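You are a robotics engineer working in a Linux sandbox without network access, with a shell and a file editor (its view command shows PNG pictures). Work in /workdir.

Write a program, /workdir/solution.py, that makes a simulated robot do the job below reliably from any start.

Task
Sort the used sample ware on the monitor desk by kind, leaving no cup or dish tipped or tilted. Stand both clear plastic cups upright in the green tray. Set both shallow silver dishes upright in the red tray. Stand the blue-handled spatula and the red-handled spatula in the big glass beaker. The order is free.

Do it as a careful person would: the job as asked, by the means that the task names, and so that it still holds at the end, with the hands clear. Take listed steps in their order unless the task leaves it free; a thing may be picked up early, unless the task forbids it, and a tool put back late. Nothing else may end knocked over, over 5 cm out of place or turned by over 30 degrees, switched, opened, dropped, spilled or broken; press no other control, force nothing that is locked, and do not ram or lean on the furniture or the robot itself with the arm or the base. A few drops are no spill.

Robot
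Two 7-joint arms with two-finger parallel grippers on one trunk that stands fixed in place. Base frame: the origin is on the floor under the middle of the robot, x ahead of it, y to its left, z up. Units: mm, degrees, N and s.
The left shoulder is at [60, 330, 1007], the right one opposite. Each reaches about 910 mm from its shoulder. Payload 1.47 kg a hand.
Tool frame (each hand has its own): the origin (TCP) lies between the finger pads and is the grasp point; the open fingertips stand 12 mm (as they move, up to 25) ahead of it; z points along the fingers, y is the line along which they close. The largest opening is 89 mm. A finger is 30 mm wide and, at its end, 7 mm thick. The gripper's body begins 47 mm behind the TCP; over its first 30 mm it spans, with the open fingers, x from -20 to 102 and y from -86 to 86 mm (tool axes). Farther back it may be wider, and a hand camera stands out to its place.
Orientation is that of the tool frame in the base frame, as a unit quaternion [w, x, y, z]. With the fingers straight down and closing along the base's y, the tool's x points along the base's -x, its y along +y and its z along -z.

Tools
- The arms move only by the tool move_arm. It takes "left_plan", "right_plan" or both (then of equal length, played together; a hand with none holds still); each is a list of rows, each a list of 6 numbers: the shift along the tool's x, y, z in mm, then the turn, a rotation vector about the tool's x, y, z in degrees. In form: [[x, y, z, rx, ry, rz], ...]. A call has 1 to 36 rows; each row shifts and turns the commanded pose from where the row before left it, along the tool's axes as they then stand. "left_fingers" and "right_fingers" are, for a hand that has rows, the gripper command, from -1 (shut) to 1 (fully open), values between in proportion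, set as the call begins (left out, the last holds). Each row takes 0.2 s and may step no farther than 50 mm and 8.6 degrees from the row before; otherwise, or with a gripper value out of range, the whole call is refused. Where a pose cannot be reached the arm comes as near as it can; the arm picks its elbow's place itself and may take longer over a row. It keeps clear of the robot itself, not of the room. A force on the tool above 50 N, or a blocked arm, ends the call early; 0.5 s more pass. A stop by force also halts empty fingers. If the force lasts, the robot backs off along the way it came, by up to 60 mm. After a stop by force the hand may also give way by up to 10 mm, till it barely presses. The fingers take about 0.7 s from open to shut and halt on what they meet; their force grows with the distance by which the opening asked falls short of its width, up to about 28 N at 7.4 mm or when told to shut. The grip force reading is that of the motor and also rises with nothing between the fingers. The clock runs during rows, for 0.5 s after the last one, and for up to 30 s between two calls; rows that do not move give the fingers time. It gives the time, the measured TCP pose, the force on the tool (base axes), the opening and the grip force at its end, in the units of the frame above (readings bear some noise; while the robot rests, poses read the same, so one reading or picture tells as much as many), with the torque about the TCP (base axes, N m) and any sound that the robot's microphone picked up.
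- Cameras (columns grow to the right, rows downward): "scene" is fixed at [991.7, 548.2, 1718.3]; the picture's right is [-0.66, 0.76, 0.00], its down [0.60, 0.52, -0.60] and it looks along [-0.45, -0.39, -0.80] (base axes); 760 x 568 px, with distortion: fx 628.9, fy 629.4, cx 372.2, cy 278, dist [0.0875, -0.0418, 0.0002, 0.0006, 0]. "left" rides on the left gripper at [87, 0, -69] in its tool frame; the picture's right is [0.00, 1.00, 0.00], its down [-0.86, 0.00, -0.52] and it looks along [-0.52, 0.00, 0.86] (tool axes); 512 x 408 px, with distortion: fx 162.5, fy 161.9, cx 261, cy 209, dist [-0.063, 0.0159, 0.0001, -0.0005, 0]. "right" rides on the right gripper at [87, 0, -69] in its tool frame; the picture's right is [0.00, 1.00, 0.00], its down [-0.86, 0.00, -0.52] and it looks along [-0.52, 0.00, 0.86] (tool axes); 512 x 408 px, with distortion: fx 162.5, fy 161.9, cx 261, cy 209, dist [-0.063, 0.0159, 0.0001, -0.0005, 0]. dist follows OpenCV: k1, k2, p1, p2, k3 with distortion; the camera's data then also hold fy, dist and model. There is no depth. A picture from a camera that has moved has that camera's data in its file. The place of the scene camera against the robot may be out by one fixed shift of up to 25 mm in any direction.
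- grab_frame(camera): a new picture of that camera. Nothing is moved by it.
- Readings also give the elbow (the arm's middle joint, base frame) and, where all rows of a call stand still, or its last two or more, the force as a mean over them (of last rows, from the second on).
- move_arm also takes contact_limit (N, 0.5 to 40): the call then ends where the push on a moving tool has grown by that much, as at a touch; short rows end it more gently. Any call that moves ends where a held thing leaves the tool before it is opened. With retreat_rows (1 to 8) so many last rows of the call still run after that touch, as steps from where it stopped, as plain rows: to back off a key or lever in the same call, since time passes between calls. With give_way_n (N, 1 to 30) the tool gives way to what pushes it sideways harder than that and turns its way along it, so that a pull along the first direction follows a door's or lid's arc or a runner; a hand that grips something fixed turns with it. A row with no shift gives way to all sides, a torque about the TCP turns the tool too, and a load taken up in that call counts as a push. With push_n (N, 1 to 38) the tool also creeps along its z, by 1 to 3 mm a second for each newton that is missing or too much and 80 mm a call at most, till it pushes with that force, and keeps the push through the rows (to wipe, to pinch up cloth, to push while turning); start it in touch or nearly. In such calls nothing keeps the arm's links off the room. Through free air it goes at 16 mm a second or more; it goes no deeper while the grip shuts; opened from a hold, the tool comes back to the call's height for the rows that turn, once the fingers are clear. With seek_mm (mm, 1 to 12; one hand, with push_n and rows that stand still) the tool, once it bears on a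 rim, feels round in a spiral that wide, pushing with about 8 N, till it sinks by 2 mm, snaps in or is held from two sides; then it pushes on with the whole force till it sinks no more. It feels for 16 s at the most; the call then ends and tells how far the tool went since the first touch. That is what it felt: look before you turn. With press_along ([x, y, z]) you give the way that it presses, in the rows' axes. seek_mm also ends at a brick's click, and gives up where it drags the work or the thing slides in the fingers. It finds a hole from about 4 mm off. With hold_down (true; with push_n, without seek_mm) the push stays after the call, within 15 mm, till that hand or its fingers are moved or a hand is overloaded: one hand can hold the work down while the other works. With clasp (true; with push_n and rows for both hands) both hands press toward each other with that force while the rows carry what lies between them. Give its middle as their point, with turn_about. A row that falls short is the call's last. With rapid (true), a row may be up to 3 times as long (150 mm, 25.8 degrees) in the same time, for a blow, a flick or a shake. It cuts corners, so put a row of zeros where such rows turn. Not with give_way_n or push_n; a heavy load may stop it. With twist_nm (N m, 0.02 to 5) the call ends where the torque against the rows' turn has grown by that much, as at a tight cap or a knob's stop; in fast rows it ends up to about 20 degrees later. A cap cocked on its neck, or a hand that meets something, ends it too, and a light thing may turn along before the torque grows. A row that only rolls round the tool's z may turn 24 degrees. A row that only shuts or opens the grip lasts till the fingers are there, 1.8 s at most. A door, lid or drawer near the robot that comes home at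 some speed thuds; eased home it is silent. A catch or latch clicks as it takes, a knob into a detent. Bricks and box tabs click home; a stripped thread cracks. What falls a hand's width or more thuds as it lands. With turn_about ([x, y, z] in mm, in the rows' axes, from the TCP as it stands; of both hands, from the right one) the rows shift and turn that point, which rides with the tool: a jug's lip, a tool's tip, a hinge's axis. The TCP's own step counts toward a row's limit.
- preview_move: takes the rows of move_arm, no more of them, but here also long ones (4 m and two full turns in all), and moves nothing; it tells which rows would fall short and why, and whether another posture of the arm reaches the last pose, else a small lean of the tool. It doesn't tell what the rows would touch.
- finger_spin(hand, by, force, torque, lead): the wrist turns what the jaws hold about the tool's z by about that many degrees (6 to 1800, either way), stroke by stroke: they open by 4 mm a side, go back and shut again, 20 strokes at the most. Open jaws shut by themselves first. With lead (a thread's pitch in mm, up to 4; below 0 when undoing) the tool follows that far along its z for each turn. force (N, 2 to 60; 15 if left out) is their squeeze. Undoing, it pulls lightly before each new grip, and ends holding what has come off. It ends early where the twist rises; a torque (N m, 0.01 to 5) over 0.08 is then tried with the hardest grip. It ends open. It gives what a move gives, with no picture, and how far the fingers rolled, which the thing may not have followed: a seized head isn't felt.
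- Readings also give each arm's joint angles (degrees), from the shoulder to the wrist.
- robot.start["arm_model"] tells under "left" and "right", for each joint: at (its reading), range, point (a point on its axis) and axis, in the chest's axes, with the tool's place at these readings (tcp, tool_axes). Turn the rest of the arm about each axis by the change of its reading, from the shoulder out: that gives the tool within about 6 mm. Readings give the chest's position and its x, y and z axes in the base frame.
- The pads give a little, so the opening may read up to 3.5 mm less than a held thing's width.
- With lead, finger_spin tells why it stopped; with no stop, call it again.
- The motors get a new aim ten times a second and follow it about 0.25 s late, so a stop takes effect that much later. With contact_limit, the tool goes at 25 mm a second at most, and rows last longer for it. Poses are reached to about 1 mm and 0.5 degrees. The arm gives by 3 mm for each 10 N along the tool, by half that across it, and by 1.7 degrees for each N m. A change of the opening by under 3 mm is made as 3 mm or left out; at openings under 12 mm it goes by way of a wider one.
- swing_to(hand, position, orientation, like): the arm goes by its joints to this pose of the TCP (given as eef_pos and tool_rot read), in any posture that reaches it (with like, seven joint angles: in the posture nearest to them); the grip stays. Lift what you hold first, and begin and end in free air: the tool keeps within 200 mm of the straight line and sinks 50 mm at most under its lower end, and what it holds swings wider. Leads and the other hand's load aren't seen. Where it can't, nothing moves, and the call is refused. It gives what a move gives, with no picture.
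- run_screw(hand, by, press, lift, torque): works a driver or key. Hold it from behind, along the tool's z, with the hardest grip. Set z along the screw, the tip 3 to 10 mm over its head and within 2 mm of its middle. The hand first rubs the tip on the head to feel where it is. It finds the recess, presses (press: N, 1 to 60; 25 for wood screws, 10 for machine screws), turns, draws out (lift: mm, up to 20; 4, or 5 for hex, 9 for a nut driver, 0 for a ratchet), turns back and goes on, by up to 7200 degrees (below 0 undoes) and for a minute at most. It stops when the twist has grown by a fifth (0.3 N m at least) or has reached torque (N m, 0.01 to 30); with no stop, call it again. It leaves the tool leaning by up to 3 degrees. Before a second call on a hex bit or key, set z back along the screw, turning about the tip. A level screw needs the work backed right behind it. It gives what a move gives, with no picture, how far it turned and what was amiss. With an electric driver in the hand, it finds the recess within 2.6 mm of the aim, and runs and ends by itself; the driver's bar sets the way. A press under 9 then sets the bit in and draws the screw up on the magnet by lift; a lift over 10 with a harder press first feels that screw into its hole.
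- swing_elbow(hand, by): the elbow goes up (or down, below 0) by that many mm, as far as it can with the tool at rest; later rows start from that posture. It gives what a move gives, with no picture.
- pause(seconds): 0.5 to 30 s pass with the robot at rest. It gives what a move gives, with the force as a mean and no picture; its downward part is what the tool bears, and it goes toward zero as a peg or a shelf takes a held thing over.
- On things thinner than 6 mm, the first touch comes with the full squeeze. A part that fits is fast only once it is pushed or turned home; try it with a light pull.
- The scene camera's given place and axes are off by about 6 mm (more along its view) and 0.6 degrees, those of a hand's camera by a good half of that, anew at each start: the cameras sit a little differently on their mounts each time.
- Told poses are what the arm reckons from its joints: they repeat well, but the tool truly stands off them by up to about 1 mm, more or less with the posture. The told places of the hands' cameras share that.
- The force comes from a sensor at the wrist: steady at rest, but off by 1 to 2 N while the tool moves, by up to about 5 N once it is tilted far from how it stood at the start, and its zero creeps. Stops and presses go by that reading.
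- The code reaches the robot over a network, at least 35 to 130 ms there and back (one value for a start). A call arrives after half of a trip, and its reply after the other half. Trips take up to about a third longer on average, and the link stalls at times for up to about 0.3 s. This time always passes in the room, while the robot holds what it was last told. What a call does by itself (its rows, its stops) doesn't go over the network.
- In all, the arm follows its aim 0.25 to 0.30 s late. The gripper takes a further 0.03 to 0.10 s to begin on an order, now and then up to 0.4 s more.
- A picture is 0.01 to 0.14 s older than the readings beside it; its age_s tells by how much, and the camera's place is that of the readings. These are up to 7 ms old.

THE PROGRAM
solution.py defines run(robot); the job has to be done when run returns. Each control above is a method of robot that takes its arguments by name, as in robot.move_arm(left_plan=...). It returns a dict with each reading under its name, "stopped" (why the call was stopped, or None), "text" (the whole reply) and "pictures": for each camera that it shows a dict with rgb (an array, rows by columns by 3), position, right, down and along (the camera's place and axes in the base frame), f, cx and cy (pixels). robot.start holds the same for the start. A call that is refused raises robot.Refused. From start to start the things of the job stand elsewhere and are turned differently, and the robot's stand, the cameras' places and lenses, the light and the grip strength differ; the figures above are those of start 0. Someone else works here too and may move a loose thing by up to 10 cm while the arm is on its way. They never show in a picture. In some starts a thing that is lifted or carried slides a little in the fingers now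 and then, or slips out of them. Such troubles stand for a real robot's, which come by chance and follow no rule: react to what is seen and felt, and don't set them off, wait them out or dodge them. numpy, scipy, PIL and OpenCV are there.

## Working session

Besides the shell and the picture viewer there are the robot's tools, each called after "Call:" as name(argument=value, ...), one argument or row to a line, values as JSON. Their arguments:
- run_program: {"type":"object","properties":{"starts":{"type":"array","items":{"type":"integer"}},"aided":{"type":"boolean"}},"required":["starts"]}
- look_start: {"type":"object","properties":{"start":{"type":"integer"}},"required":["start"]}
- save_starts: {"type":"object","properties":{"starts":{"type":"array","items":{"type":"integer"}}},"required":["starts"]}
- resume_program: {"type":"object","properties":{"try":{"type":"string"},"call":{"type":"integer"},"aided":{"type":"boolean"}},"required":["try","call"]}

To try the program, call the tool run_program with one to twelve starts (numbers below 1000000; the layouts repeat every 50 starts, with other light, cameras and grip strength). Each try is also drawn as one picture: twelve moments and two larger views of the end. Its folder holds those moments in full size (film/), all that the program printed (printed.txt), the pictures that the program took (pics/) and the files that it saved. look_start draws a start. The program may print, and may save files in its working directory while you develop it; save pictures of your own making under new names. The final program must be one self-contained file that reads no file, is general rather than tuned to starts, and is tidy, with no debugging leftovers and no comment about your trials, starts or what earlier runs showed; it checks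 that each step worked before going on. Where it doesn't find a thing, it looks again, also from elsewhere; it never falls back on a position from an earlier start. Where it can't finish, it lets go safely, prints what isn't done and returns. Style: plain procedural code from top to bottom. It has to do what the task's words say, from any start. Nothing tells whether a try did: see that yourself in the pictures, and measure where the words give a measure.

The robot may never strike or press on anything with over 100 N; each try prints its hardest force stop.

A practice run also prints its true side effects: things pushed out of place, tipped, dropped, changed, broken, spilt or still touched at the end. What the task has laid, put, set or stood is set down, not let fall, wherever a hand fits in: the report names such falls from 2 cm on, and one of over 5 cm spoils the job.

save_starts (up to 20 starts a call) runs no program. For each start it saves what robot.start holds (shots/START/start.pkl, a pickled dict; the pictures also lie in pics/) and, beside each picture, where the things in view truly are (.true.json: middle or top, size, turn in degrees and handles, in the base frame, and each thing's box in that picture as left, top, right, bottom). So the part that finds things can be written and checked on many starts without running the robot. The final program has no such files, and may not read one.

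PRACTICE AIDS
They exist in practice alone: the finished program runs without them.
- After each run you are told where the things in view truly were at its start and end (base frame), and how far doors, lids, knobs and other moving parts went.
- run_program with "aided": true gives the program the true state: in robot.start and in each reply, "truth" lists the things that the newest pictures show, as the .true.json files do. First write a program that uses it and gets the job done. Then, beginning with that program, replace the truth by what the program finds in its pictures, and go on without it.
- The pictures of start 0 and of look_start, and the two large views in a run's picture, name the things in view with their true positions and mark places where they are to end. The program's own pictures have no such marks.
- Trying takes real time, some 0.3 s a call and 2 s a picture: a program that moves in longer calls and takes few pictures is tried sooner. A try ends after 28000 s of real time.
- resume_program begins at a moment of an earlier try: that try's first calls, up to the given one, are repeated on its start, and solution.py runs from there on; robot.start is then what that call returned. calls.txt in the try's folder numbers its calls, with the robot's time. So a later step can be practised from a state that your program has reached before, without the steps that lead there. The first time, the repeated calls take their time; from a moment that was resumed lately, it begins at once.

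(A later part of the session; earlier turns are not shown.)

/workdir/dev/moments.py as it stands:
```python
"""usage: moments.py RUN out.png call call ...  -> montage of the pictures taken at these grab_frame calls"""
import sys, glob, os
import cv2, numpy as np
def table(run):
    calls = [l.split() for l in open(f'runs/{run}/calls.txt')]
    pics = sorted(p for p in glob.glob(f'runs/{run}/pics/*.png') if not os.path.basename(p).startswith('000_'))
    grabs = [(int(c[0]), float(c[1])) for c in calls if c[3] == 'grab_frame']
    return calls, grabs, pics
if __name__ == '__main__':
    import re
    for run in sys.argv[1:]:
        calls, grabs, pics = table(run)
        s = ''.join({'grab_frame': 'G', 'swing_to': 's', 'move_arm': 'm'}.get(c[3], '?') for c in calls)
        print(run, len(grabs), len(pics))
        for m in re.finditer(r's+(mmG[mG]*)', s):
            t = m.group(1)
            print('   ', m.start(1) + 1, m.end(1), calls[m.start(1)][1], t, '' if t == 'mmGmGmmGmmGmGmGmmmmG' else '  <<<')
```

```bash
cd /workdir && cat > dev/mont.py <<'EOF'
import sys, cv2, numpy as np
sys.path.insert(0, 'dev')
from moments import table
rows = []
for spec in sys.argv[2:]:
    run, lo, hi = spec.split(':')
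    calls, grabs, pics = table(run)
    tiles = []
    for (n, t), p in zip(grabs, pics):
        if int(lo) <= n <= int(hi):
            im = cv2.resize(cv2.imread(p), (384, 306), interpolation=cv2.INTER_AREA)
            cv2.putText(im, f'{run[4:]} call {n} {t:.0f}s {p.split("_")[-1][:-4]}', (4, 16), 0, 0.5, (0, 255, 255), 1)
            tiles.append(im)
    tiles = (tiles + [np.zeros((306, 384, 3), np.uint8)] * 4)[:4]
    rows.append(np.hstack(tiles))
cv2.imwrite(sys.argv[1], np.vstack(rows))
EOF
python3 dev/mont.py /tmp/m1.png 022_start30:110:122 022_start30:201:211 022_start33:78:90 022_start34:136:146
```

```text
(no output)
```

View /tmp/m1.png

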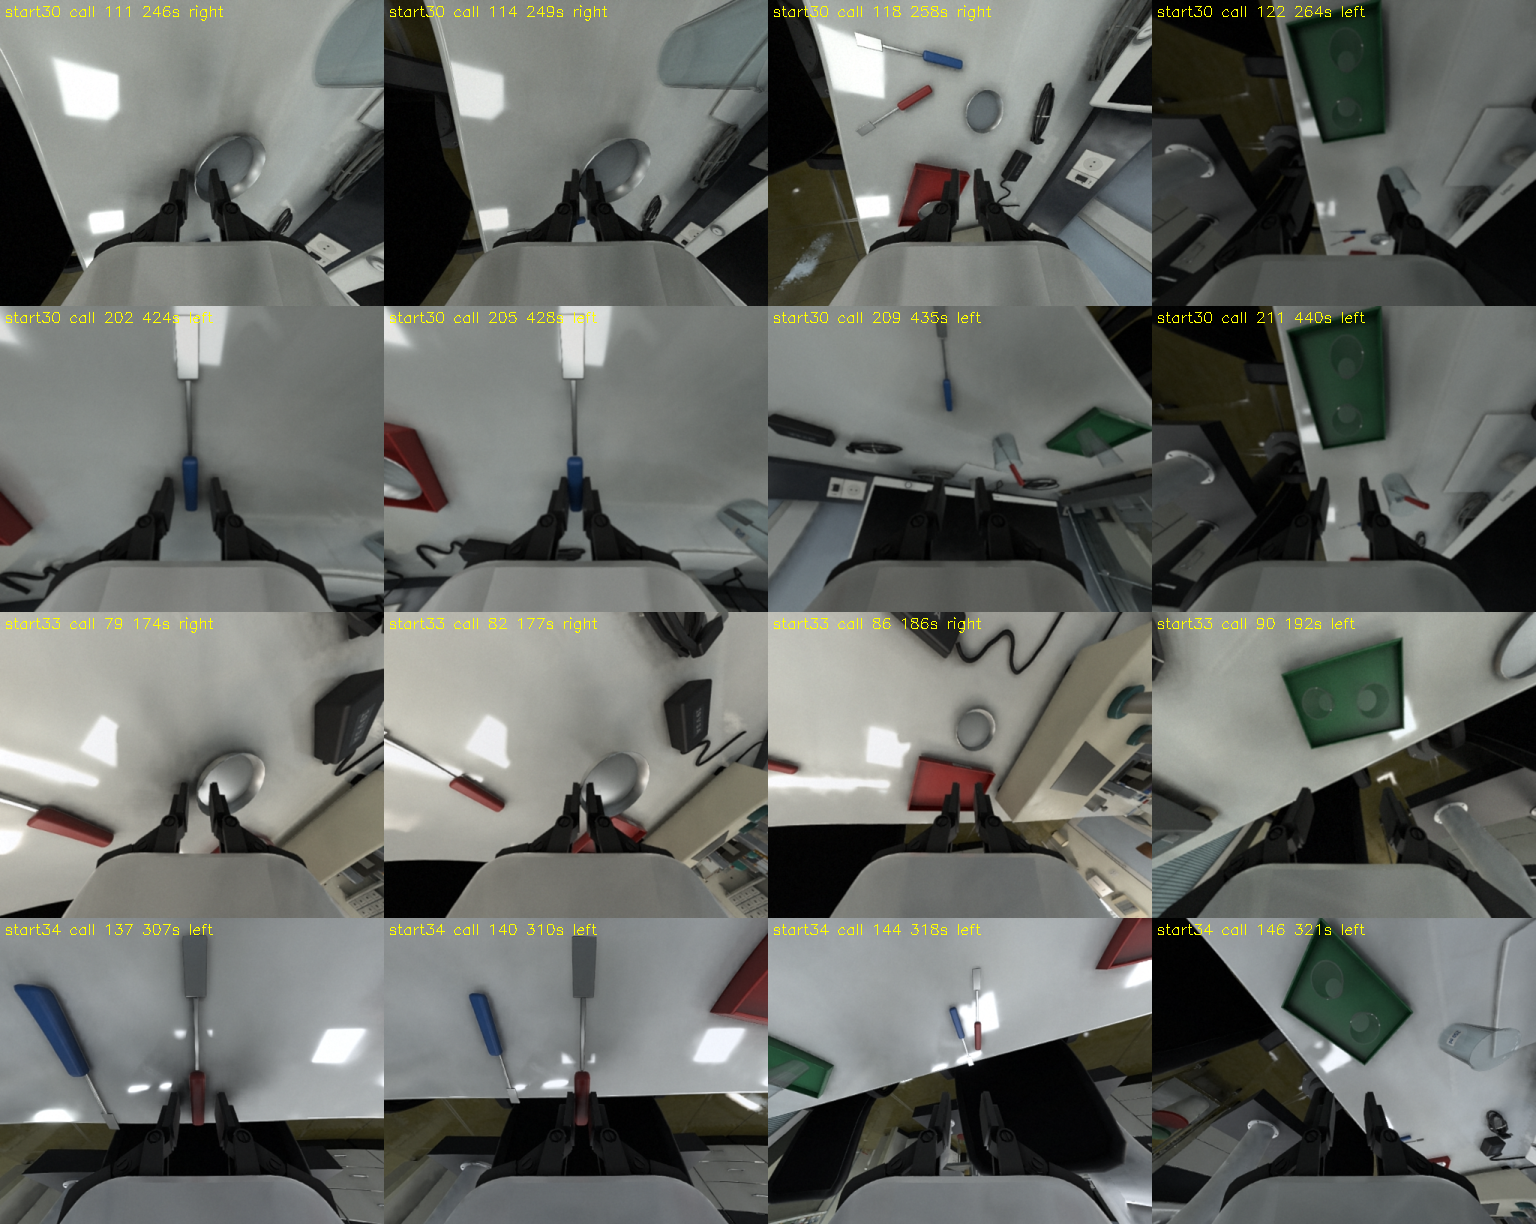

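```bash
cd /workdir && python3 dev/mont.py /tmp/m2.png 022_start34:80:90 023_start41:189:199 023_start39:35:44 023_start37:61:75 && sed -n 560,698p solution.py
```

```text
        if thing.pose is not None and thing.home is not None and level == "fine":
            thing.pose = settle(views, thing)
        thing.views, thing.in_doubt = views, level == "coarse"


def track(cell, view, thing):
    """Update a thing from a new view: refine its pose, follow it if it was moved, or doubt it."""
    centre = middle(thing, thing.pose)
    distance = norm(centre - view.camera[:3, 3])
    if distance > 380 or evidence(view, thing, thing.pose[None], "fine")[1] < 0.5:
        return
    pose, rating = refit([view], thing, thing.pose)
    if rating < SURE or thing.in_doubt:
        reach = 125 if rating < 0.3 or thing.kind == "tray" else 35
        moved, better = search(cell, [view], thing, centre - reach, centre + reach)
        if better > MOVED[thing.kind] and (thing.in_doubt or better > rating + 0.12):
            pose, rating = moved, better
    thing.in_doubt = rating < (SEEN if thing.in_doubt else GONE)
    if rating > SEEN:
        gain = rating - score([view], thing, thing.pose[None])[0]
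        if not thing.views or apart(pose, thing.pose) > 4 + distance / 45 and gain > 0.15:
            thing.pose, thing.views = pose, []
        thing.views = thing.views[-9:] + [view]
        thing.pose = confirm(thing.views, thing)[0]


def track_held(view, thing, tool):
    """Note where the held thing has clearly slid between the fingers, and hide it from the view."""
    thing.pose, pads = tool @ inv(thing.grasp), tool @ along(Z, 17)
    if thing.kind == "spatula":
        slides, turns = grid(np.arange(-6, 7, 2), np.arange(-3, 4), [-3, 0, 3]), np.arange(-40, 41, 2)
        poses = pads @ shift(slides) @ turn(Y, turns[:, None]) @ inv(pads) @ thing.pose
        ratings = np.array([score([view], thing, some) for some in poses]) - 0.008 * norm(slides[:, ::2], axis=1)
        pose = pads @ turn(Y, turns[ratings.max(1).argmax()]) @ inv(pads) @ thing.pose
        slid = ratings.max() > max(0.45, ratings[np.abs(turns) <= 4].max() + 0.06)
    else:
        freedoms, least = ([0, 2, 4, 3], 7) if thing.kind == "dish" else ([0, 2, 4], 16)
        pose, rating = polish(lambda poses: score([view], thing, poses), thing.pose, pads,
                              np.eye(6)[freedoms], (4, 2, 1), 0.012)
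        slid = rating > max(SURE, score([view], thing, thing.pose[None])[0] + 0.2) and apart(pose, thing.pose) > least
    if slid:
        thing.pose, thing.grasp = pose, inv(pose) @ tool
    blot_out(view, carried(thing.pose, skin_points(thing.kind)))


def look(cell, hand, held=None):
    """Take a picture and bring all that it shows up to date."""
    view = take_view(cell, hand)
    if held is not None:
        track_held(view, held, tool_pose(cell, hand))
    for thing in cell.things:
        if thing is not held and thing.pose is not None:
            track(cell, view, thing)


def close_ups(cell, hand):
    """Postures from which the hand's camera looks down into the trays and the beaker on its side."""
    arm, postures = cell.arms[hand], []
    for thing in cell.things:
        if thing.home is None and thing.pose is not None and arm.side * thing.pose[1, 3] > 0:
            tools = facing_down(thing.pose[:3, 3] + 200 * Z, np.arange(-90, 91, 30), 0) @ along(X, -80)
            joints, cost = follow(cell, hand, posture(arm, tools), tools[:, None], 89, None)
            postures += [joints[cost.argmin()]] * bool(cost.min() < 2)
    return postures


def survey(cell):
    """Look over the whole desk with both hands, and again from elsewhere if a thing is missing."""
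    views = []
    for viewpoints, least in zip(VIEWPOINTS, (SEEN, FAINT)):
        for hand, arm in cell.arms.items():
            tools = [facing_down([x, arm.side * y, z], arm.side * heading, tilt)
                     for x, y, z, heading, tilt in viewpoints]
            for joints in close_ups(cell, hand) + list(posture(arm, np.array(tools))):
                bring(cell, hand, joints)
                views.append(take_view(cell, hand))
        if all(thing.pose is None for thing in cell.things):
            find_room(cell, views)
            find_things(cell, views, "coarse", least)
            calibrate(cell, views)
        find_things(cell, views, "fine", least)
        if all(thing.pose is not None for thing in cell.things):
            return


# ---------------------------------------------------------------- room for the hand and what it holds

def fingertip(gap):
    """How far the fingertips stand ahead of the TCP."""
    return 25 - 13 * ((gap - 15) / 74) ** 2


def hand_spheres(gap):
    """The hand as spheres (x, y, z, radius) in the tool frame."""
    half, tip = gap / 2, fingertip(gap)
    side = [(x, half + radius, tip - back, radius)
            for back, radius in ((3.5, 3.5), (14, 5.5), (27, 7), (42, 8))
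            for x in (radius - 15, 0, 15 - radius)]
    side += [(0, half + 16, tip - 62, 17), (0, 46 + half / 2, -70, 19), (0, 26, -74, 29), (0, 16, -112, 41)]
    body = [(0, 0, -160, 52), (0, 0, -220, 56), (0, 0, -275, 56), (-36, 0, -100, 25)]
    camera = [(85, 0, -85, 27), (55, 0, -108, 25)]
    return np.array(side + [(x, -y, z, radius) for x, y, z, radius in side] + body + camera)


def skin_points(kind):
    """Points on the surface of a round thing."""
    rings = []
    for z0, z1, r0, r1 in CONES[kind]:
        angles = np.linspace(0, 2 * np.pi, 3 + int(r1 / 3), endpoint=False)
        for share in np.linspace(0, 1, 2 + int((z1 - z0) / 25)):
            radius = r0 + share * (r1 - r0)
            rings += [(radius * np.cos(a), radius * np.sin(a), z0 + share * (z1 - z0)) for a in angles]
    return np.array(rings)


def beyond(*excess):
    """Distance from a solid, given how far a point lies outside it along each of its directions."""
    return np.sqrt(sum(np.maximum(e, 0) ** 2 for e in excess)) + np.minimum(np.maximum.reduce(excess), 0)


def distance_to(thing, points):
    """Distance of points from a thing. A tray counts as its walls, the rest as solids."""
    x, y, z = (inv(thing.pose)[:3, :3] @ (points.reshape(-1, 3) - thing.pose[:3, 3]).T).astype(np.float32)
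    if thing.kind == "tray":
        wall = np.abs(np.maximum(np.abs(x) - TRAY_HALF[0], np.abs(y) - TRAY_HALF[1])) - 1.5
        return beyond(wall, z - TRAY_HEIGHT).reshape(points.shape[:-1])
    distances = []
    for z0, z1, r0, r1 in CONES[thing.kind]:
        wall = np.sqrt(x * x + y * y) - r0 - (r1 - r0) * np.clip((z - z0) / (z1 - z0), 0, 1)
        distances.append(beyond(wall - 1, np.maximum(z0 - z, z - z1)))
    return np.minimum.reduce(distances).reshape(points.shape[:-1])


def off_furniture(cell, points):
    """Distance of points from the furniture."""
    room = np.moveaxis(points - cell.room, -1, 0).astype(np.float32)
    return np.minimum.reduce([beyond(*[np.maximum(a - p, p - b) for p, a, b in zip(room, low, high)])
                              for low, high in FURNITURE])
```

View /tmp/m2.png

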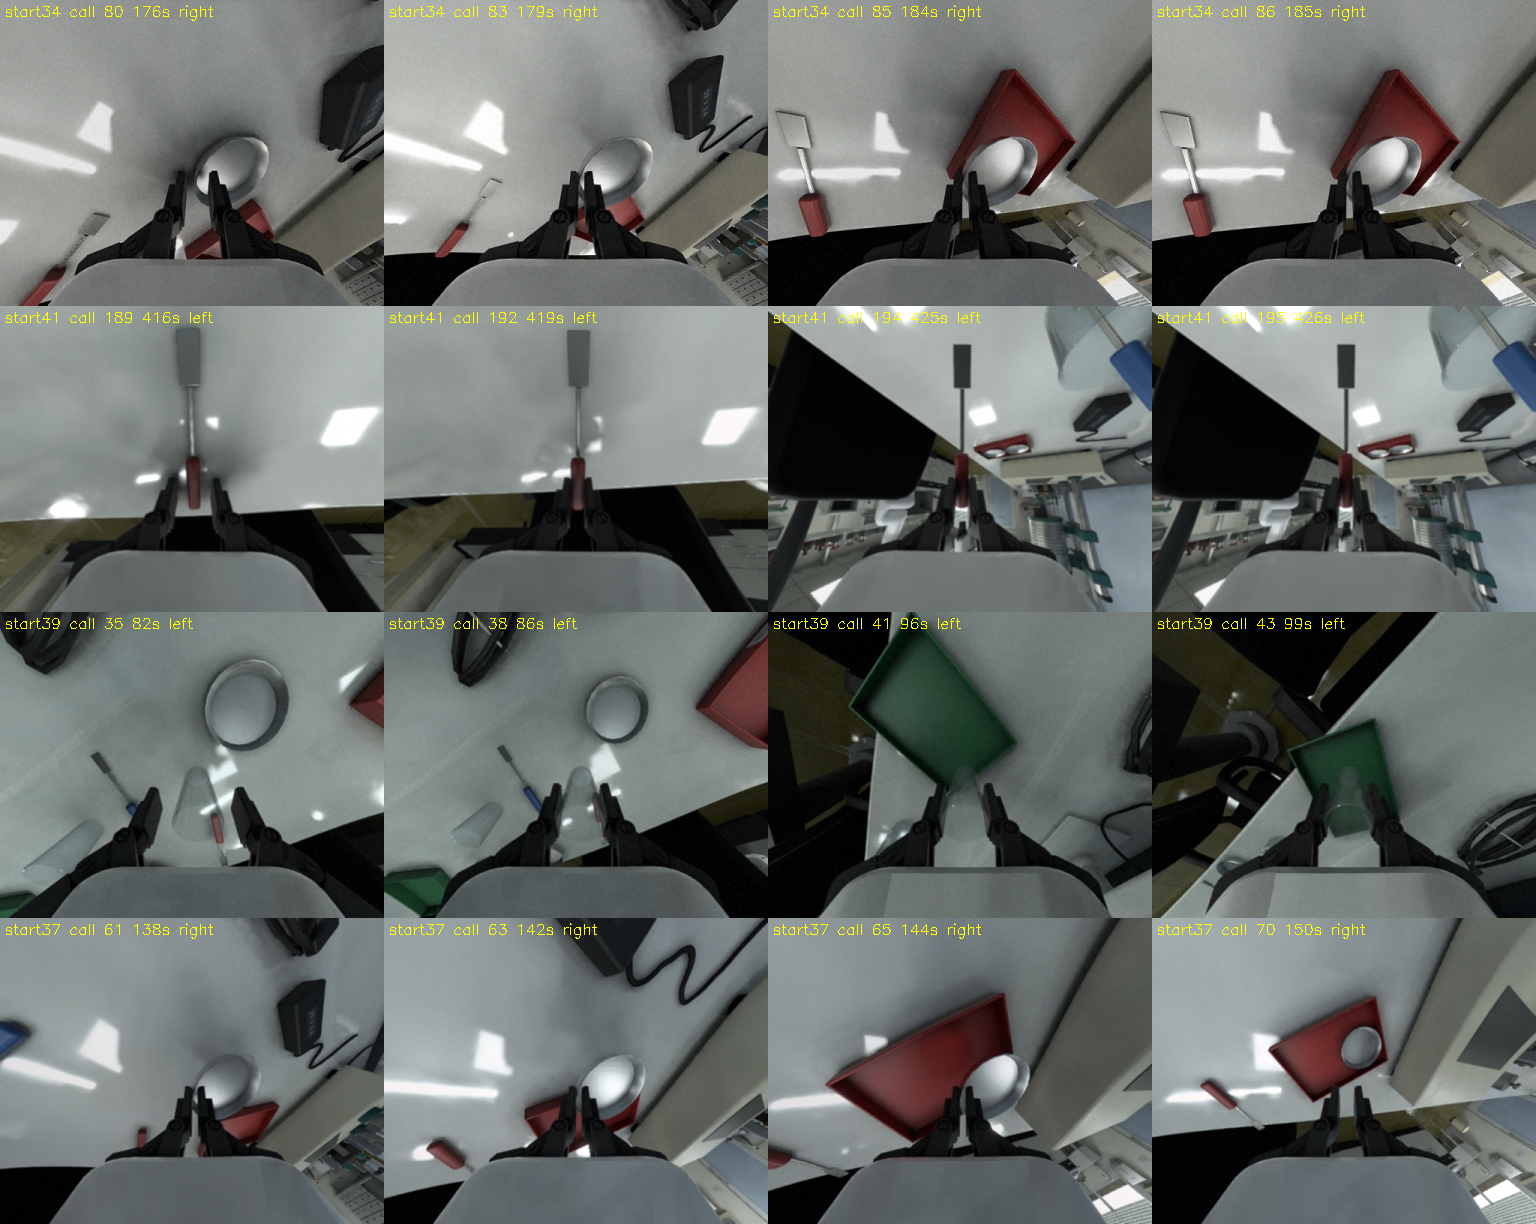

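Call:
run_program(
  starts=[42,43,44,45,46,47,48,49],
  aided=false,
)

```text
start 42: the program ran to its end; ended at 575 s after 277 calls; force stops 0; side effects: none; picture: runs/024_start42/film.png
truly, at the start (base frame, mm): tall sample cup middle [678.0, -28.0, 828.0], turned 155.0 degrees; passed tray top [637.0, 570.0, 788.0], turned 178.0 degrees; sample cup middle [617.0, 100.0, 821.0], turned 18.0 degrees; weighing dish middle [520.0, 150.0, 793.0], turned -90.0 degrees; rejected tray top [532.0, -303.0, 788.0], turned -43.0 degrees; weighing dish middle [710.0, -130.0, 793.0], turned -90.0 degrees; lab spatula middle [545.0, 14.0, 791.0], turned 26.0 degrees; mixing beaker middle [759.0, 125.0, 831.0], turned 27.0 degrees; lab spatula middle [499.0, -71.0, 791.0], turned 174.0 degrees
truly, at the end (base frame, mm): tall sample cup middle [679.0, 578.0, 831.0], turned -145.0 degrees; passed tray top [637.0, 570.0, 788.0], turned 178.0 degrees; sample cup middle [600.0, 571.0, 824.0], turned 77.0 degrees; weighing dish middle [511.0, -261.0, 795.0], turned -76.0 degrees; rejected tray top [532.0, -303.0, 788.0], turned -43.0 degrees; weighing dish middle [561.0, -351.0, 795.0], turned 121.0 degrees; lab spatula middle [767.0, 118.0, 855.0], turned 139.0 degrees; mixing beaker middle [759.0, 125.0, 831.0], turned 27.0 degrees; lab spatula middle [774.0, 141.0, 864.0], turned -156.0 degrees; melt flow tester start button middle [569.0, -692.0, 847.0], slid to -0.0 (shut 0.0, open 4.0); melt flow tester heat button middle [569.0, -726.0, 847.0], slid to -0.0 (shut 0.0, open 4.0); melt flow tester purge button middle [569.0, -760.0, 847.0], slid to -0.0 (shut 0.0, open 4.0)
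truly, parts that move: die plug knob slides from 0 (shut) to 35 (open) mm: 0 at the start, 0 to 0 on the way, 0 at the end; melt flow tester start button slides from 0 (shut) to 4 (open) mm: -0 at the start, -0 to -0 on the way, -0 at the end; melt flow tester heat button slides from 0 (shut) to 4 (open) mm: -0 at the start, -0 to -0 on the way, -0 at the end; melt flow tester purge button slides from 0 (shut) to 4 (open) mm: -0 at the start, -0 to -0 on the way, -0 at the end; computer power button slides from 0 (shut) to 4 (open) mm: -0 at the start, -0 to -0 on the way, -0 at the end; melt flow tester cut button slides from 0 (shut) to 4 (open) mm: -0 at the start, -0 to -0 on the way, -0 at the end; melt flow tester power switch turns from 0 (shut) to 24 (open) degrees: -0 at the start, -0 to -0 on the way, -0 at the end; near chair seat turns from 0 (shut) to 360 (open) degrees: -0 at the start, -0 to -0 on the way, -0 at the end
All the ware is sorted.

start 43: the program ran to its end; ended at 574 s after 265 calls; force stops 0; side effects: none; picture: runs/024_start43/film.png
truly, at the start (base frame, mm): tall sample cup middle [645.0, 75.0, 828.0], turned -56.0 degrees; passed tray top [653.0, 575.0, 788.0], turned -86.0 degrees; sample cup middle [617.0, 223.0, 821.0], turned 132.0 degrees; weighing dish middle [520.0, 150.0, 793.0], turned -90.0 degrees; rejected tray top [596.0, -343.0, 788.0], turned -8.0 degrees; weighing dish middle [710.0, -130.0, 793.0], turned -90.0 degrees; lab spatula middle [530.0, 30.0, 791.0], turned -90.0 degrees; mixing beaker middle [495.0, 265.0, 831.0], turned 26.0 degrees; lab spatula middle [530.0, -50.0, 791.0], turned 0.0 degrees
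truly, at the end (base frame, mm): tall sample cup middle [661.0, 614.0, 831.0], turned 19.0 degrees; passed tray top [653.0, 575.0, 788.0], turned -86.0 degrees; sample cup middle [648.0, 539.0, 824.0], turned -167.0 degrees; weighing dish middle [553.0, -323.0, 795.0], turned -109.0 degrees; rejected tray top [596.0, -343.0, 788.0], turned -8.0 degrees; weighing dish middle [638.0, -363.0, 795.0], turned -88.0 degrees; lab spatula middle [501.0, 274.0, 855.0], turned -100.0 degrees; mixing beaker middle [495.0, 265.0, 831.0], turned 26.0 degrees; lab spatula middle [487.0, 276.0, 857.0], turned -85.0 degrees; die plug knob middle [713.0, -644.0, 1052.0], slid to 0.0 (shut 0.0, open 35.0); melt flow tester start button middle [569.0, -692.0, 847.0], slid to -0.0 (shut 0.0, open 4.0); melt flow tester heat button middle [569.0, -726.0, 847.0], slid to -0.0 (shut 0.0, open 4.0); melt flow tester purge button middle [569.0, -760.0, 847.0], slid to -0.0 (shut 0.0, open 4.0)
truly, parts that move: die plug knob slides from 0 (shut) to 35 (open) mm: 0 at the start, 0 to 0 on the way, 0 at the end; melt flow tester start button slides from 0 (shut) to 4 (open) mm: -0 at the start, -0 to -0 on the way, -0 at the end; melt flow tester heat button slides from 0 (shut) to 4 (open) mm: -0 at the start, -0 to -0 on the way, -0 at the end; melt flow tester purge button slides from 0 (shut) to 4 (open) mm: -0 at the start, -0 to -0 on the way, -0 at the end; computer power button slides from 0 (shut) to 4 (open) mm: -0 at the start, -0 to -0 on the way, -0 at the end; melt flow tester cut button slides from 0 (shut) to 4 (open) mm: -0 at the start, -0 to -0 on the way, -0 at the end; melt flow tester power switch turns from 0 (shut) to 24 (open) degrees: -0 at the start, -0 to -0 on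 the way, -0 at the end; near chair seat turns from 0 (shut) to 360 (open) degrees: -0 at the start, -0 to -0 on the way, -0 at the end
All the ware is sorted.

start 44: the program ran to its end; ended at 402 s after 191 calls; force stops 0; side effects: none; picture: runs/024_start44/film.png
truly, at the start (base frame, mm): tall sample cup middle [661.0, -130.0, 828.0], turned 47.0 degrees; passed tray top [603.0, 364.0, 788.0], turned -144.0 degrees; sample cup middle [661.0, -14.0, 821.0], turned 171.0 degrees; weighing dish middle [520.0, 50.0, 793.0], turned -90.0 degrees; rejected tray top [529.0, -412.0, 788.0], turned -6.0 degrees; weighing dish middle [710.0, -230.0, 793.0], turned -90.0 degrees; lab spatula middle [513.0, -44.0, 791.0], turned 169.0 degrees; mixing beaker middle [753.0, 98.0, 831.0], turned -75.0 degrees; lab spatula middle [512.0, -133.0, 791.0], turned -145.0 degrees
truly, at the end (base frame, mm): tall sample cup middle [620.0, 396.0, 831.0], turned 47.0 degrees; passed tray top [603.0, 364.0, 788.0], turned -144.0 degrees; sample cup middle [577.0, 336.0, 824.0], turned -100.0 degrees; weighing dish middle [486.0, -422.0, 795.0], turned 166.0 degrees; rejected tray top [529.0, -412.0, 788.0], turned -6.0 degrees; weighing dish middle [577.0, -436.0, 795.0], turned -105.0 degrees; lab spatula middle [751.0, 115.0, 859.0], turned -136.0 degrees; mixing beaker middle [753.0, 98.0, 831.0], turned -75.0 degrees; lab spatula middle [762.0, 103.0, 855.0], turned -140.0 degrees; rejected tray middle [529.0, -412.0, 796.0], turned -6.0 degrees
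truly, parts that move: die plug knob slides from 0 (shut) to 35 (open) mm: 0 at the start, 0 to 0 on the way, 0 at the end; computer power button slides from 0 (shut) to 4 (open) mm: -0 at the start, -0 to -0 on the way, -0 at the end; melt flow tester start button slides from 0 (shut) to 4 (open) mm: -0 at the start, -0 to -0 on the way, -0 at the end; melt flow tester heat button slides from 0 (shut) to 4 (open) mm: -0 at the start, -0 to -0 on the way, -0 at the end; near chair seat turns from 0 (shut) to 360 (open) degrees: -0 at the start, -0 to -0 on the way, -0 at the end; left desk outlet switch turns from 0 (shut) to 24 (open) degrees: 24 at the start, 24 to 24 on the way, 24 at the end
All the ware is sorted.

start 45: the program ran to its end; ended at 555 s after 274 calls; force stops 0; side effects: none; picture: runs/024_start45/film.png
truly, at the start (base frame, mm): tall sample cup middle [723.0, 60.0, 828.0], turned -90.0 degrees; passed tray top [704.0, 585.0, 788.0], turned -93.0 degrees; sample cup middle [616.0, 268.0, 821.0], turned 108.0 degrees; weighing dish middle [526.0, 217.0, 793.0], turned 178.0 degrees; rejected tray top [581.0, -252.0, 788.0], turned -125.0 degrees; weighing dish middle [760.0, -80.0, 793.0], turned -90.0 degrees; lab spatula middle [603.0, -90.0, 791.0], turned -179.0 degrees; mixing beaker middle [564.0, 374.0, 831.0], turned 48.0 degrees; lab spatula middle [674.0, 42.0, 791.0], turned -83.0 degrees
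truly, at the end (base frame, mm): tall sample cup middle [716.0, 624.0, 831.0], turned -45.0 degrees; sample cup middle [700.0, 549.0, 824.0], turned 122.0 degrees; weighing dish middle [596.0, -207.0, 795.0], turned -152.0 degrees; rejected tray top [581.0, -252.0, 788.0], turned -125.0 degrees; weighing dish middle [568.0, -298.0, 795.0], turned 179.0 degrees; lab spatula middle [574.0, 386.0, 857.0], turned -93.0 degrees; mixing beaker middle [564.0, 374.0, 831.0], turned 49.0 degrees; lab spatula middle [559.0, 383.0, 855.0], turned -78.0 degrees
truly, parts that move: melt flow tester start button slides from 0 (shut) to 4 (open) mm: -0 at the start, -0 to -0 on the way, -0 at the end; die plug knob slides from 0 (shut) to 35 (open) mm: 0 at the start, 0 to 0 on the way, 0 at the end; melt flow tester heat button slides from 0 (shut) to 4 (open) mm: -0 at the start, -0 to -0 on the way, -0 at the end; computer power button slides from 0 (shut) to 4 (open) mm: -0 at the start, -0 to -0 on the way, -0 at the end; melt flow tester purge button slides from 0 (shut) to 4 (open) mm: -0 at the start, -0 to -0 on the way, -0 at the end; melt flow tester cut button slides from 0 (shut) to 4 (open) mm: -0 at the start, -0 to -0 on the way, -0 at the end; melt flow tester power switch turns from 0 (shut) to 24 (open) degrees: -0 at the start, -0 to -0 on the way, -0 at the end; near chair seat turns from 0 (shut) to 360 (open) degrees: -0 at the start, -0 to -0 on the way, -0 at the end
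All the ware is sorted.

start 46: the program ran to its end; ended at 452 s after 230 calls; force stops 0; side effects: none; picture: runs/024_start46/film.png
truly, at the start (base frame, mm): tall sample cup middle [562.0, 66.0, 828.0], turned 111.0 degrees; passed tray top [545.0, 450.0, 788.0], turned -122.0 degrees; sample cup middle [663.0, 203.0, 821.0], turned 47.0 degrees; weighing dish middle [520.0, 150.0, 793.0], turned -90.0 degrees; rejected tray top [677.0, -382.0, 788.0], turned -15.0 degrees; weighing dish middle [710.0, -130.0, 793.0], turned -90.0 degrees; lab spatula middle [548.0, -25.0, 791.0], turned -31.0 degrees; mixing beaker middle [762.0, 380.0, 831.0], turned -116.0 degrees; lab spatula middle [529.0, -115.0, 791.0], turned -2.0 degrees; passed tray middle [545.0, 450.0, 796.0], turned -122.0 degrees
truly, at the end (base frame, mm): tall sample cup middle [574.0, 478.0, 831.0], turned 112.0 degrees; passed tray top [545.0, 450.0, 788.0], turned -122.0 degrees; sample cup middle [521.0, 421.0, 824.0], turned 67.0 degrees; weighing dish middle [631.0, -380.0, 795.0], turned 30.0 degrees; rejected tray top [677.0, -382.0, 788.0], turned -15.0 degrees; weighing dish middle [716.0, -408.0, 795.0], turned -90.0 degrees; lab spatula middle [764.0, 390.0, 856.0], turned -126.0 degrees; mixing beaker middle [762.0, 380.0, 831.0], turned -116.0 degrees; lab spatula middle [774.0, 382.0, 856.0], turned -138.0 degrees; melt flow tester start button middle [569.0, -692.0, 847.0], slid to -0.0 (shut 0.0, open 4.0); passed tray middle [545.0, 450.0, 796.0], turned -122.0 degrees; melt flow tester heat button middle [569.0, -726.0, 847.0], slid to -0.0 (shut 0.0, open 4.0); melt flow tester purge button middle [569.0, -760.0, 847.0], slid to -0.0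 (shut 0.0, open 4.0)
truly, parts that move: melt flow tester start button slides from 0 (shut) to 4 (open) mm: -0 at the start, -0 to -0 on the way, -0 at the end; melt flow tester heat button slides from 0 (shut) to 4 (open) mm: -0 at the start, -0 to -0 on the way, -0 at the end; melt flow tester purge button slides from 0 (shut) to 4 (open) mm: -0 at the start, -0 to -0 on the way, -0 at the end; computer power button slides from 0 (shut) to 4 (open) mm: -0 at the start, -0 to -0 on the way, -0 at the end; melt flow tester cut button slides from 0 (shut) to 4 (open) mm: -0 at the start, -0 to -0 on the way, -0 at the end; melt flow tester power switch turns from 0 (shut) to 24 (open) degrees: -0 at the start, -0 to -0 on the way, -0 at the end; near chair seat turns from 0 (shut) to 360 (open) degrees: -0 at the start, -0 to -0 on the way, -0 at the end; die plug knob slides from 0 (shut) to 35 (open) mm: 0 at the start, 0 to 0 on the way, 0 at the end
All the ware is sorted.

start 47: the program ran to its end; ended at 493 s after 210 calls; force stops 0; side effects: cup spare tipped; picture: runs/024_start47/film.png
truly, at the start (base frame, mm): tall sample cup middle [645.0, -74.0, 828.0], turned -3.0 degrees; passed tray top [510.0, 284.0, 788.0], turned 109.0 degrees; sample cup middle [610.0, 51.0, 821.0], turned 32.0 degrees; weighing dish middle [490.0, 84.0, 793.0], turned -87.0 degrees; rejected tray top [675.0, -395.0, 788.0], turned -85.0 degrees; weighing dish middle [710.0, -230.0, 793.0], turned -90.0 degrees; lab spatula middle [514.0, -120.0, 791.0], turned 13.0 degrees; mixing beaker middle [760.0, 0.0, 831.0], turned -147.0 degrees; lab spatula middle [536.0, -177.0, 791.0], turned 173.0 degrees; passed tray middle [510.0, 284.0, 796.0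], turned 109.0 degrees
truly, at the end (base frame, mm): tall sample cup middle [504.0, 323.0, 831.0], turned -1.0 degrees; passed tray top [510.0, 284.0, 788.0], turned 109.0 degrees; sample cup middle [522.0, 256.0, 809.0], turned 16.0 degrees; weighing dish middle [688.0, -341.0, 795.0], turned -179.0 degrees; rejected tray top [675.0, -395.0, 788.0], turned -85.0 degrees; weighing dish middle [666.0, -440.0, 795.0], turned -120.0 degrees; lab spatula middle [753.0, -13.0, 858.0], turned 100.0 degrees; mixing beaker middle [760.0, 0.0, 831.0], turned -147.0 degrees; lab spatula middle [769.0, -7.0, 854.0], turned 158.0 degrees
truly, parts that move: die plug knob slides from 0 (shut) to 35 (open) mm: 0 at the start, 0 to 0 on the way, 0 at the end; computer power button slides from 0 (shut) to 4 (open) mm: -0 at the start, -0 to -0 on the way, -0 at the end; melt flow tester start button slides from 0 (shut) to 4 (open) mm: -0 at the start, -0 to -0 on the way, -0 at the end; melt flow tester heat button slides from 0 (shut) to 4 (open) mm: -0 at the start, -0 to -0 on the way, -0 at the end; near chair seat turns from 0 (shut) to 360 (open) degrees: -0 at the start, -0 to -0 on the way, -0 at the end; left desk outlet switch turns from 0 (shut) to 24 (open) degrees: 24 at the start, 24 to 24 on the way, 24 at the end
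Not done: short cup

start 48: the program ran to its end; ended at 476 s after 214 calls; force stops 0; side effects: none; picture: runs/024_start48/film.png
truly, at the start (base frame, mm): tall sample cup middle [581.0, -43.0, 828.0], turned -58.0 degrees; passed tray top [556.0, 444.0, 788.0], turned 66.0 degrees; sample cup middle [618.0, 96.0, 821.0], turned -176.0 degrees; weighing dish middle [527.0, 157.0, 793.0], turned -6.0 degrees; rejected tray top [543.0, -444.0, 788.0], turned 172.0 degrees; weighing dish middle [710.0, -230.0, 793.0], turned -90.0 degrees; lab spatula middle [549.0, -272.0, 791.0], turned -71.0 degrees; mixing beaker middle [756.0, 338.0, 831.0], turned -96.0 degrees; lab spatula middle [630.0, -196.0, 791.0], turned 100.0 degrees
truly, at the end (base frame, mm): tall sample cup middle [581.0, 478.0, 831.0], turned -58.0 degrees; passed tray top [556.0, 444.0, 788.0], turned 66.0 degrees; sample cup middle [537.0, 413.0, 824.0], turned -85.0 degrees; weighing dish middle [502.0, -422.0, 795.0], turned 24.0 degrees; rejected tray top [543.0, -444.0, 788.0], turned 172.0 degrees; weighing dish middle [586.0, -464.0, 795.0], turned -120.0 degrees; lab spatula middle [764.0, 345.0, 855.0], turned -135.0 degrees; mixing beaker middle [756.0, 338.0, 831.0], turned -96.0 degrees; lab spatula middle [751.0, 354.0, 859.0], turned -133.0 degrees; rejected tray middle [543.0, -444.0, 796.0], turned 172.0 degrees; passed tray middle [556.0, 444.0, 796.0], turned 66.0 degrees
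truly, parts that move: computer power button slides from 0 (shut) to 4 (open) mm: -0 at the start, -0 to -0 on the way, -0 at the end; melt flow tester start button slides from 0 (shut) to 4 (open) mm: -0 at the start, -0 to -0 on the way, -0 at the end; melt flow tester heat button slides from 0 (shut) to 4 (open) mm: -0 at the start, -0 to -0 on the way, -0 at the end; near chair seat turns from 0 (shut) to 360 (open) degrees: -0 at the start, -0 to -0 on the way, -0 at the end; far chair seat turns from 0 (shut) to 360 (open) degrees: -0 at the start, -0 to -0 on the way, -0 at the end
All the ware is sorted.

start 49: the program ran to its end; ended at 539 s after 232 calls; force stops 0; side effects: none; picture: runs/024_start49/film.png
truly, at the start (base frame, mm): tall sample cup middle [673.0, -190.0, 828.0], turned -90.0 degrees; passed tray top [583.0, 299.0, 788.0], turned 79.0 degrees; sample cup middle [654.0, 48.0, 821.0], turned -81.0 degrees; weighing dish middle [543.0, 83.0, 793.0], turned 86.0 degrees; rejected tray top [536.0, -355.0, 788.0], turned 172.0 degrees; weighing dish middle [710.0, -330.0, 793.0], turned -90.0 degrees; lab spatula middle [593.0, -97.0, 791.0], turned 96.0 degrees; mixing beaker middle [740.0, -68.0, 831.0], turned -19.0 degrees; lab spatula middle [483.0, -115.0, 791.0], turned -136.0 degrees
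truly, at the end (base frame, mm): tall sample cup middle [600.0, 337.0, 831.0], turned 0.0 degrees; passed tray top [583.0, 299.0, 788.0], turned 79.0 degrees; sample cup middle [573.0, 265.0, 824.0], turned -155.0 degrees; weighing dish middle [493.0, -334.0, 795.0], turned 116.0 degrees; rejected tray top [536.0, -355.0, 788.0], turned 172.0 degrees; weighing dish middle [584.0, -352.0, 795.0], turned -24.0 degrees; lab spatula middle [750.0, -72.0, 854.0], turned 145.0 degrees; mixing beaker middle [740.0, -68.0, 831.0], turned -18.0 degrees; lab spatula middle [728.0, -77.0, 855.0], turned 14.0 degrees; rejected tray middle [536.0, -355.0, 796.0], turned 172.0 degrees
truly, parts that move: computer power button slides from 0 (shut) to 4 (open) mm: -0 at the start, -0 to -0 on the way, -0 at the end; near chair seat turns from 0 (shut) to 360 (open) degrees: -0 at the start, -0 to -0 on the way, -0 at the end; far chair seat turns from 0 (shut) to 360 (open) degrees: -0 at the start, -0 to -0 on the way, -0 at the end; right desk outlet switch turns from 0 (shut) to 24 (open) degrees: 24 at the start, 24 to 24 on the way, 24 at the end
All the ware is sorted.
```

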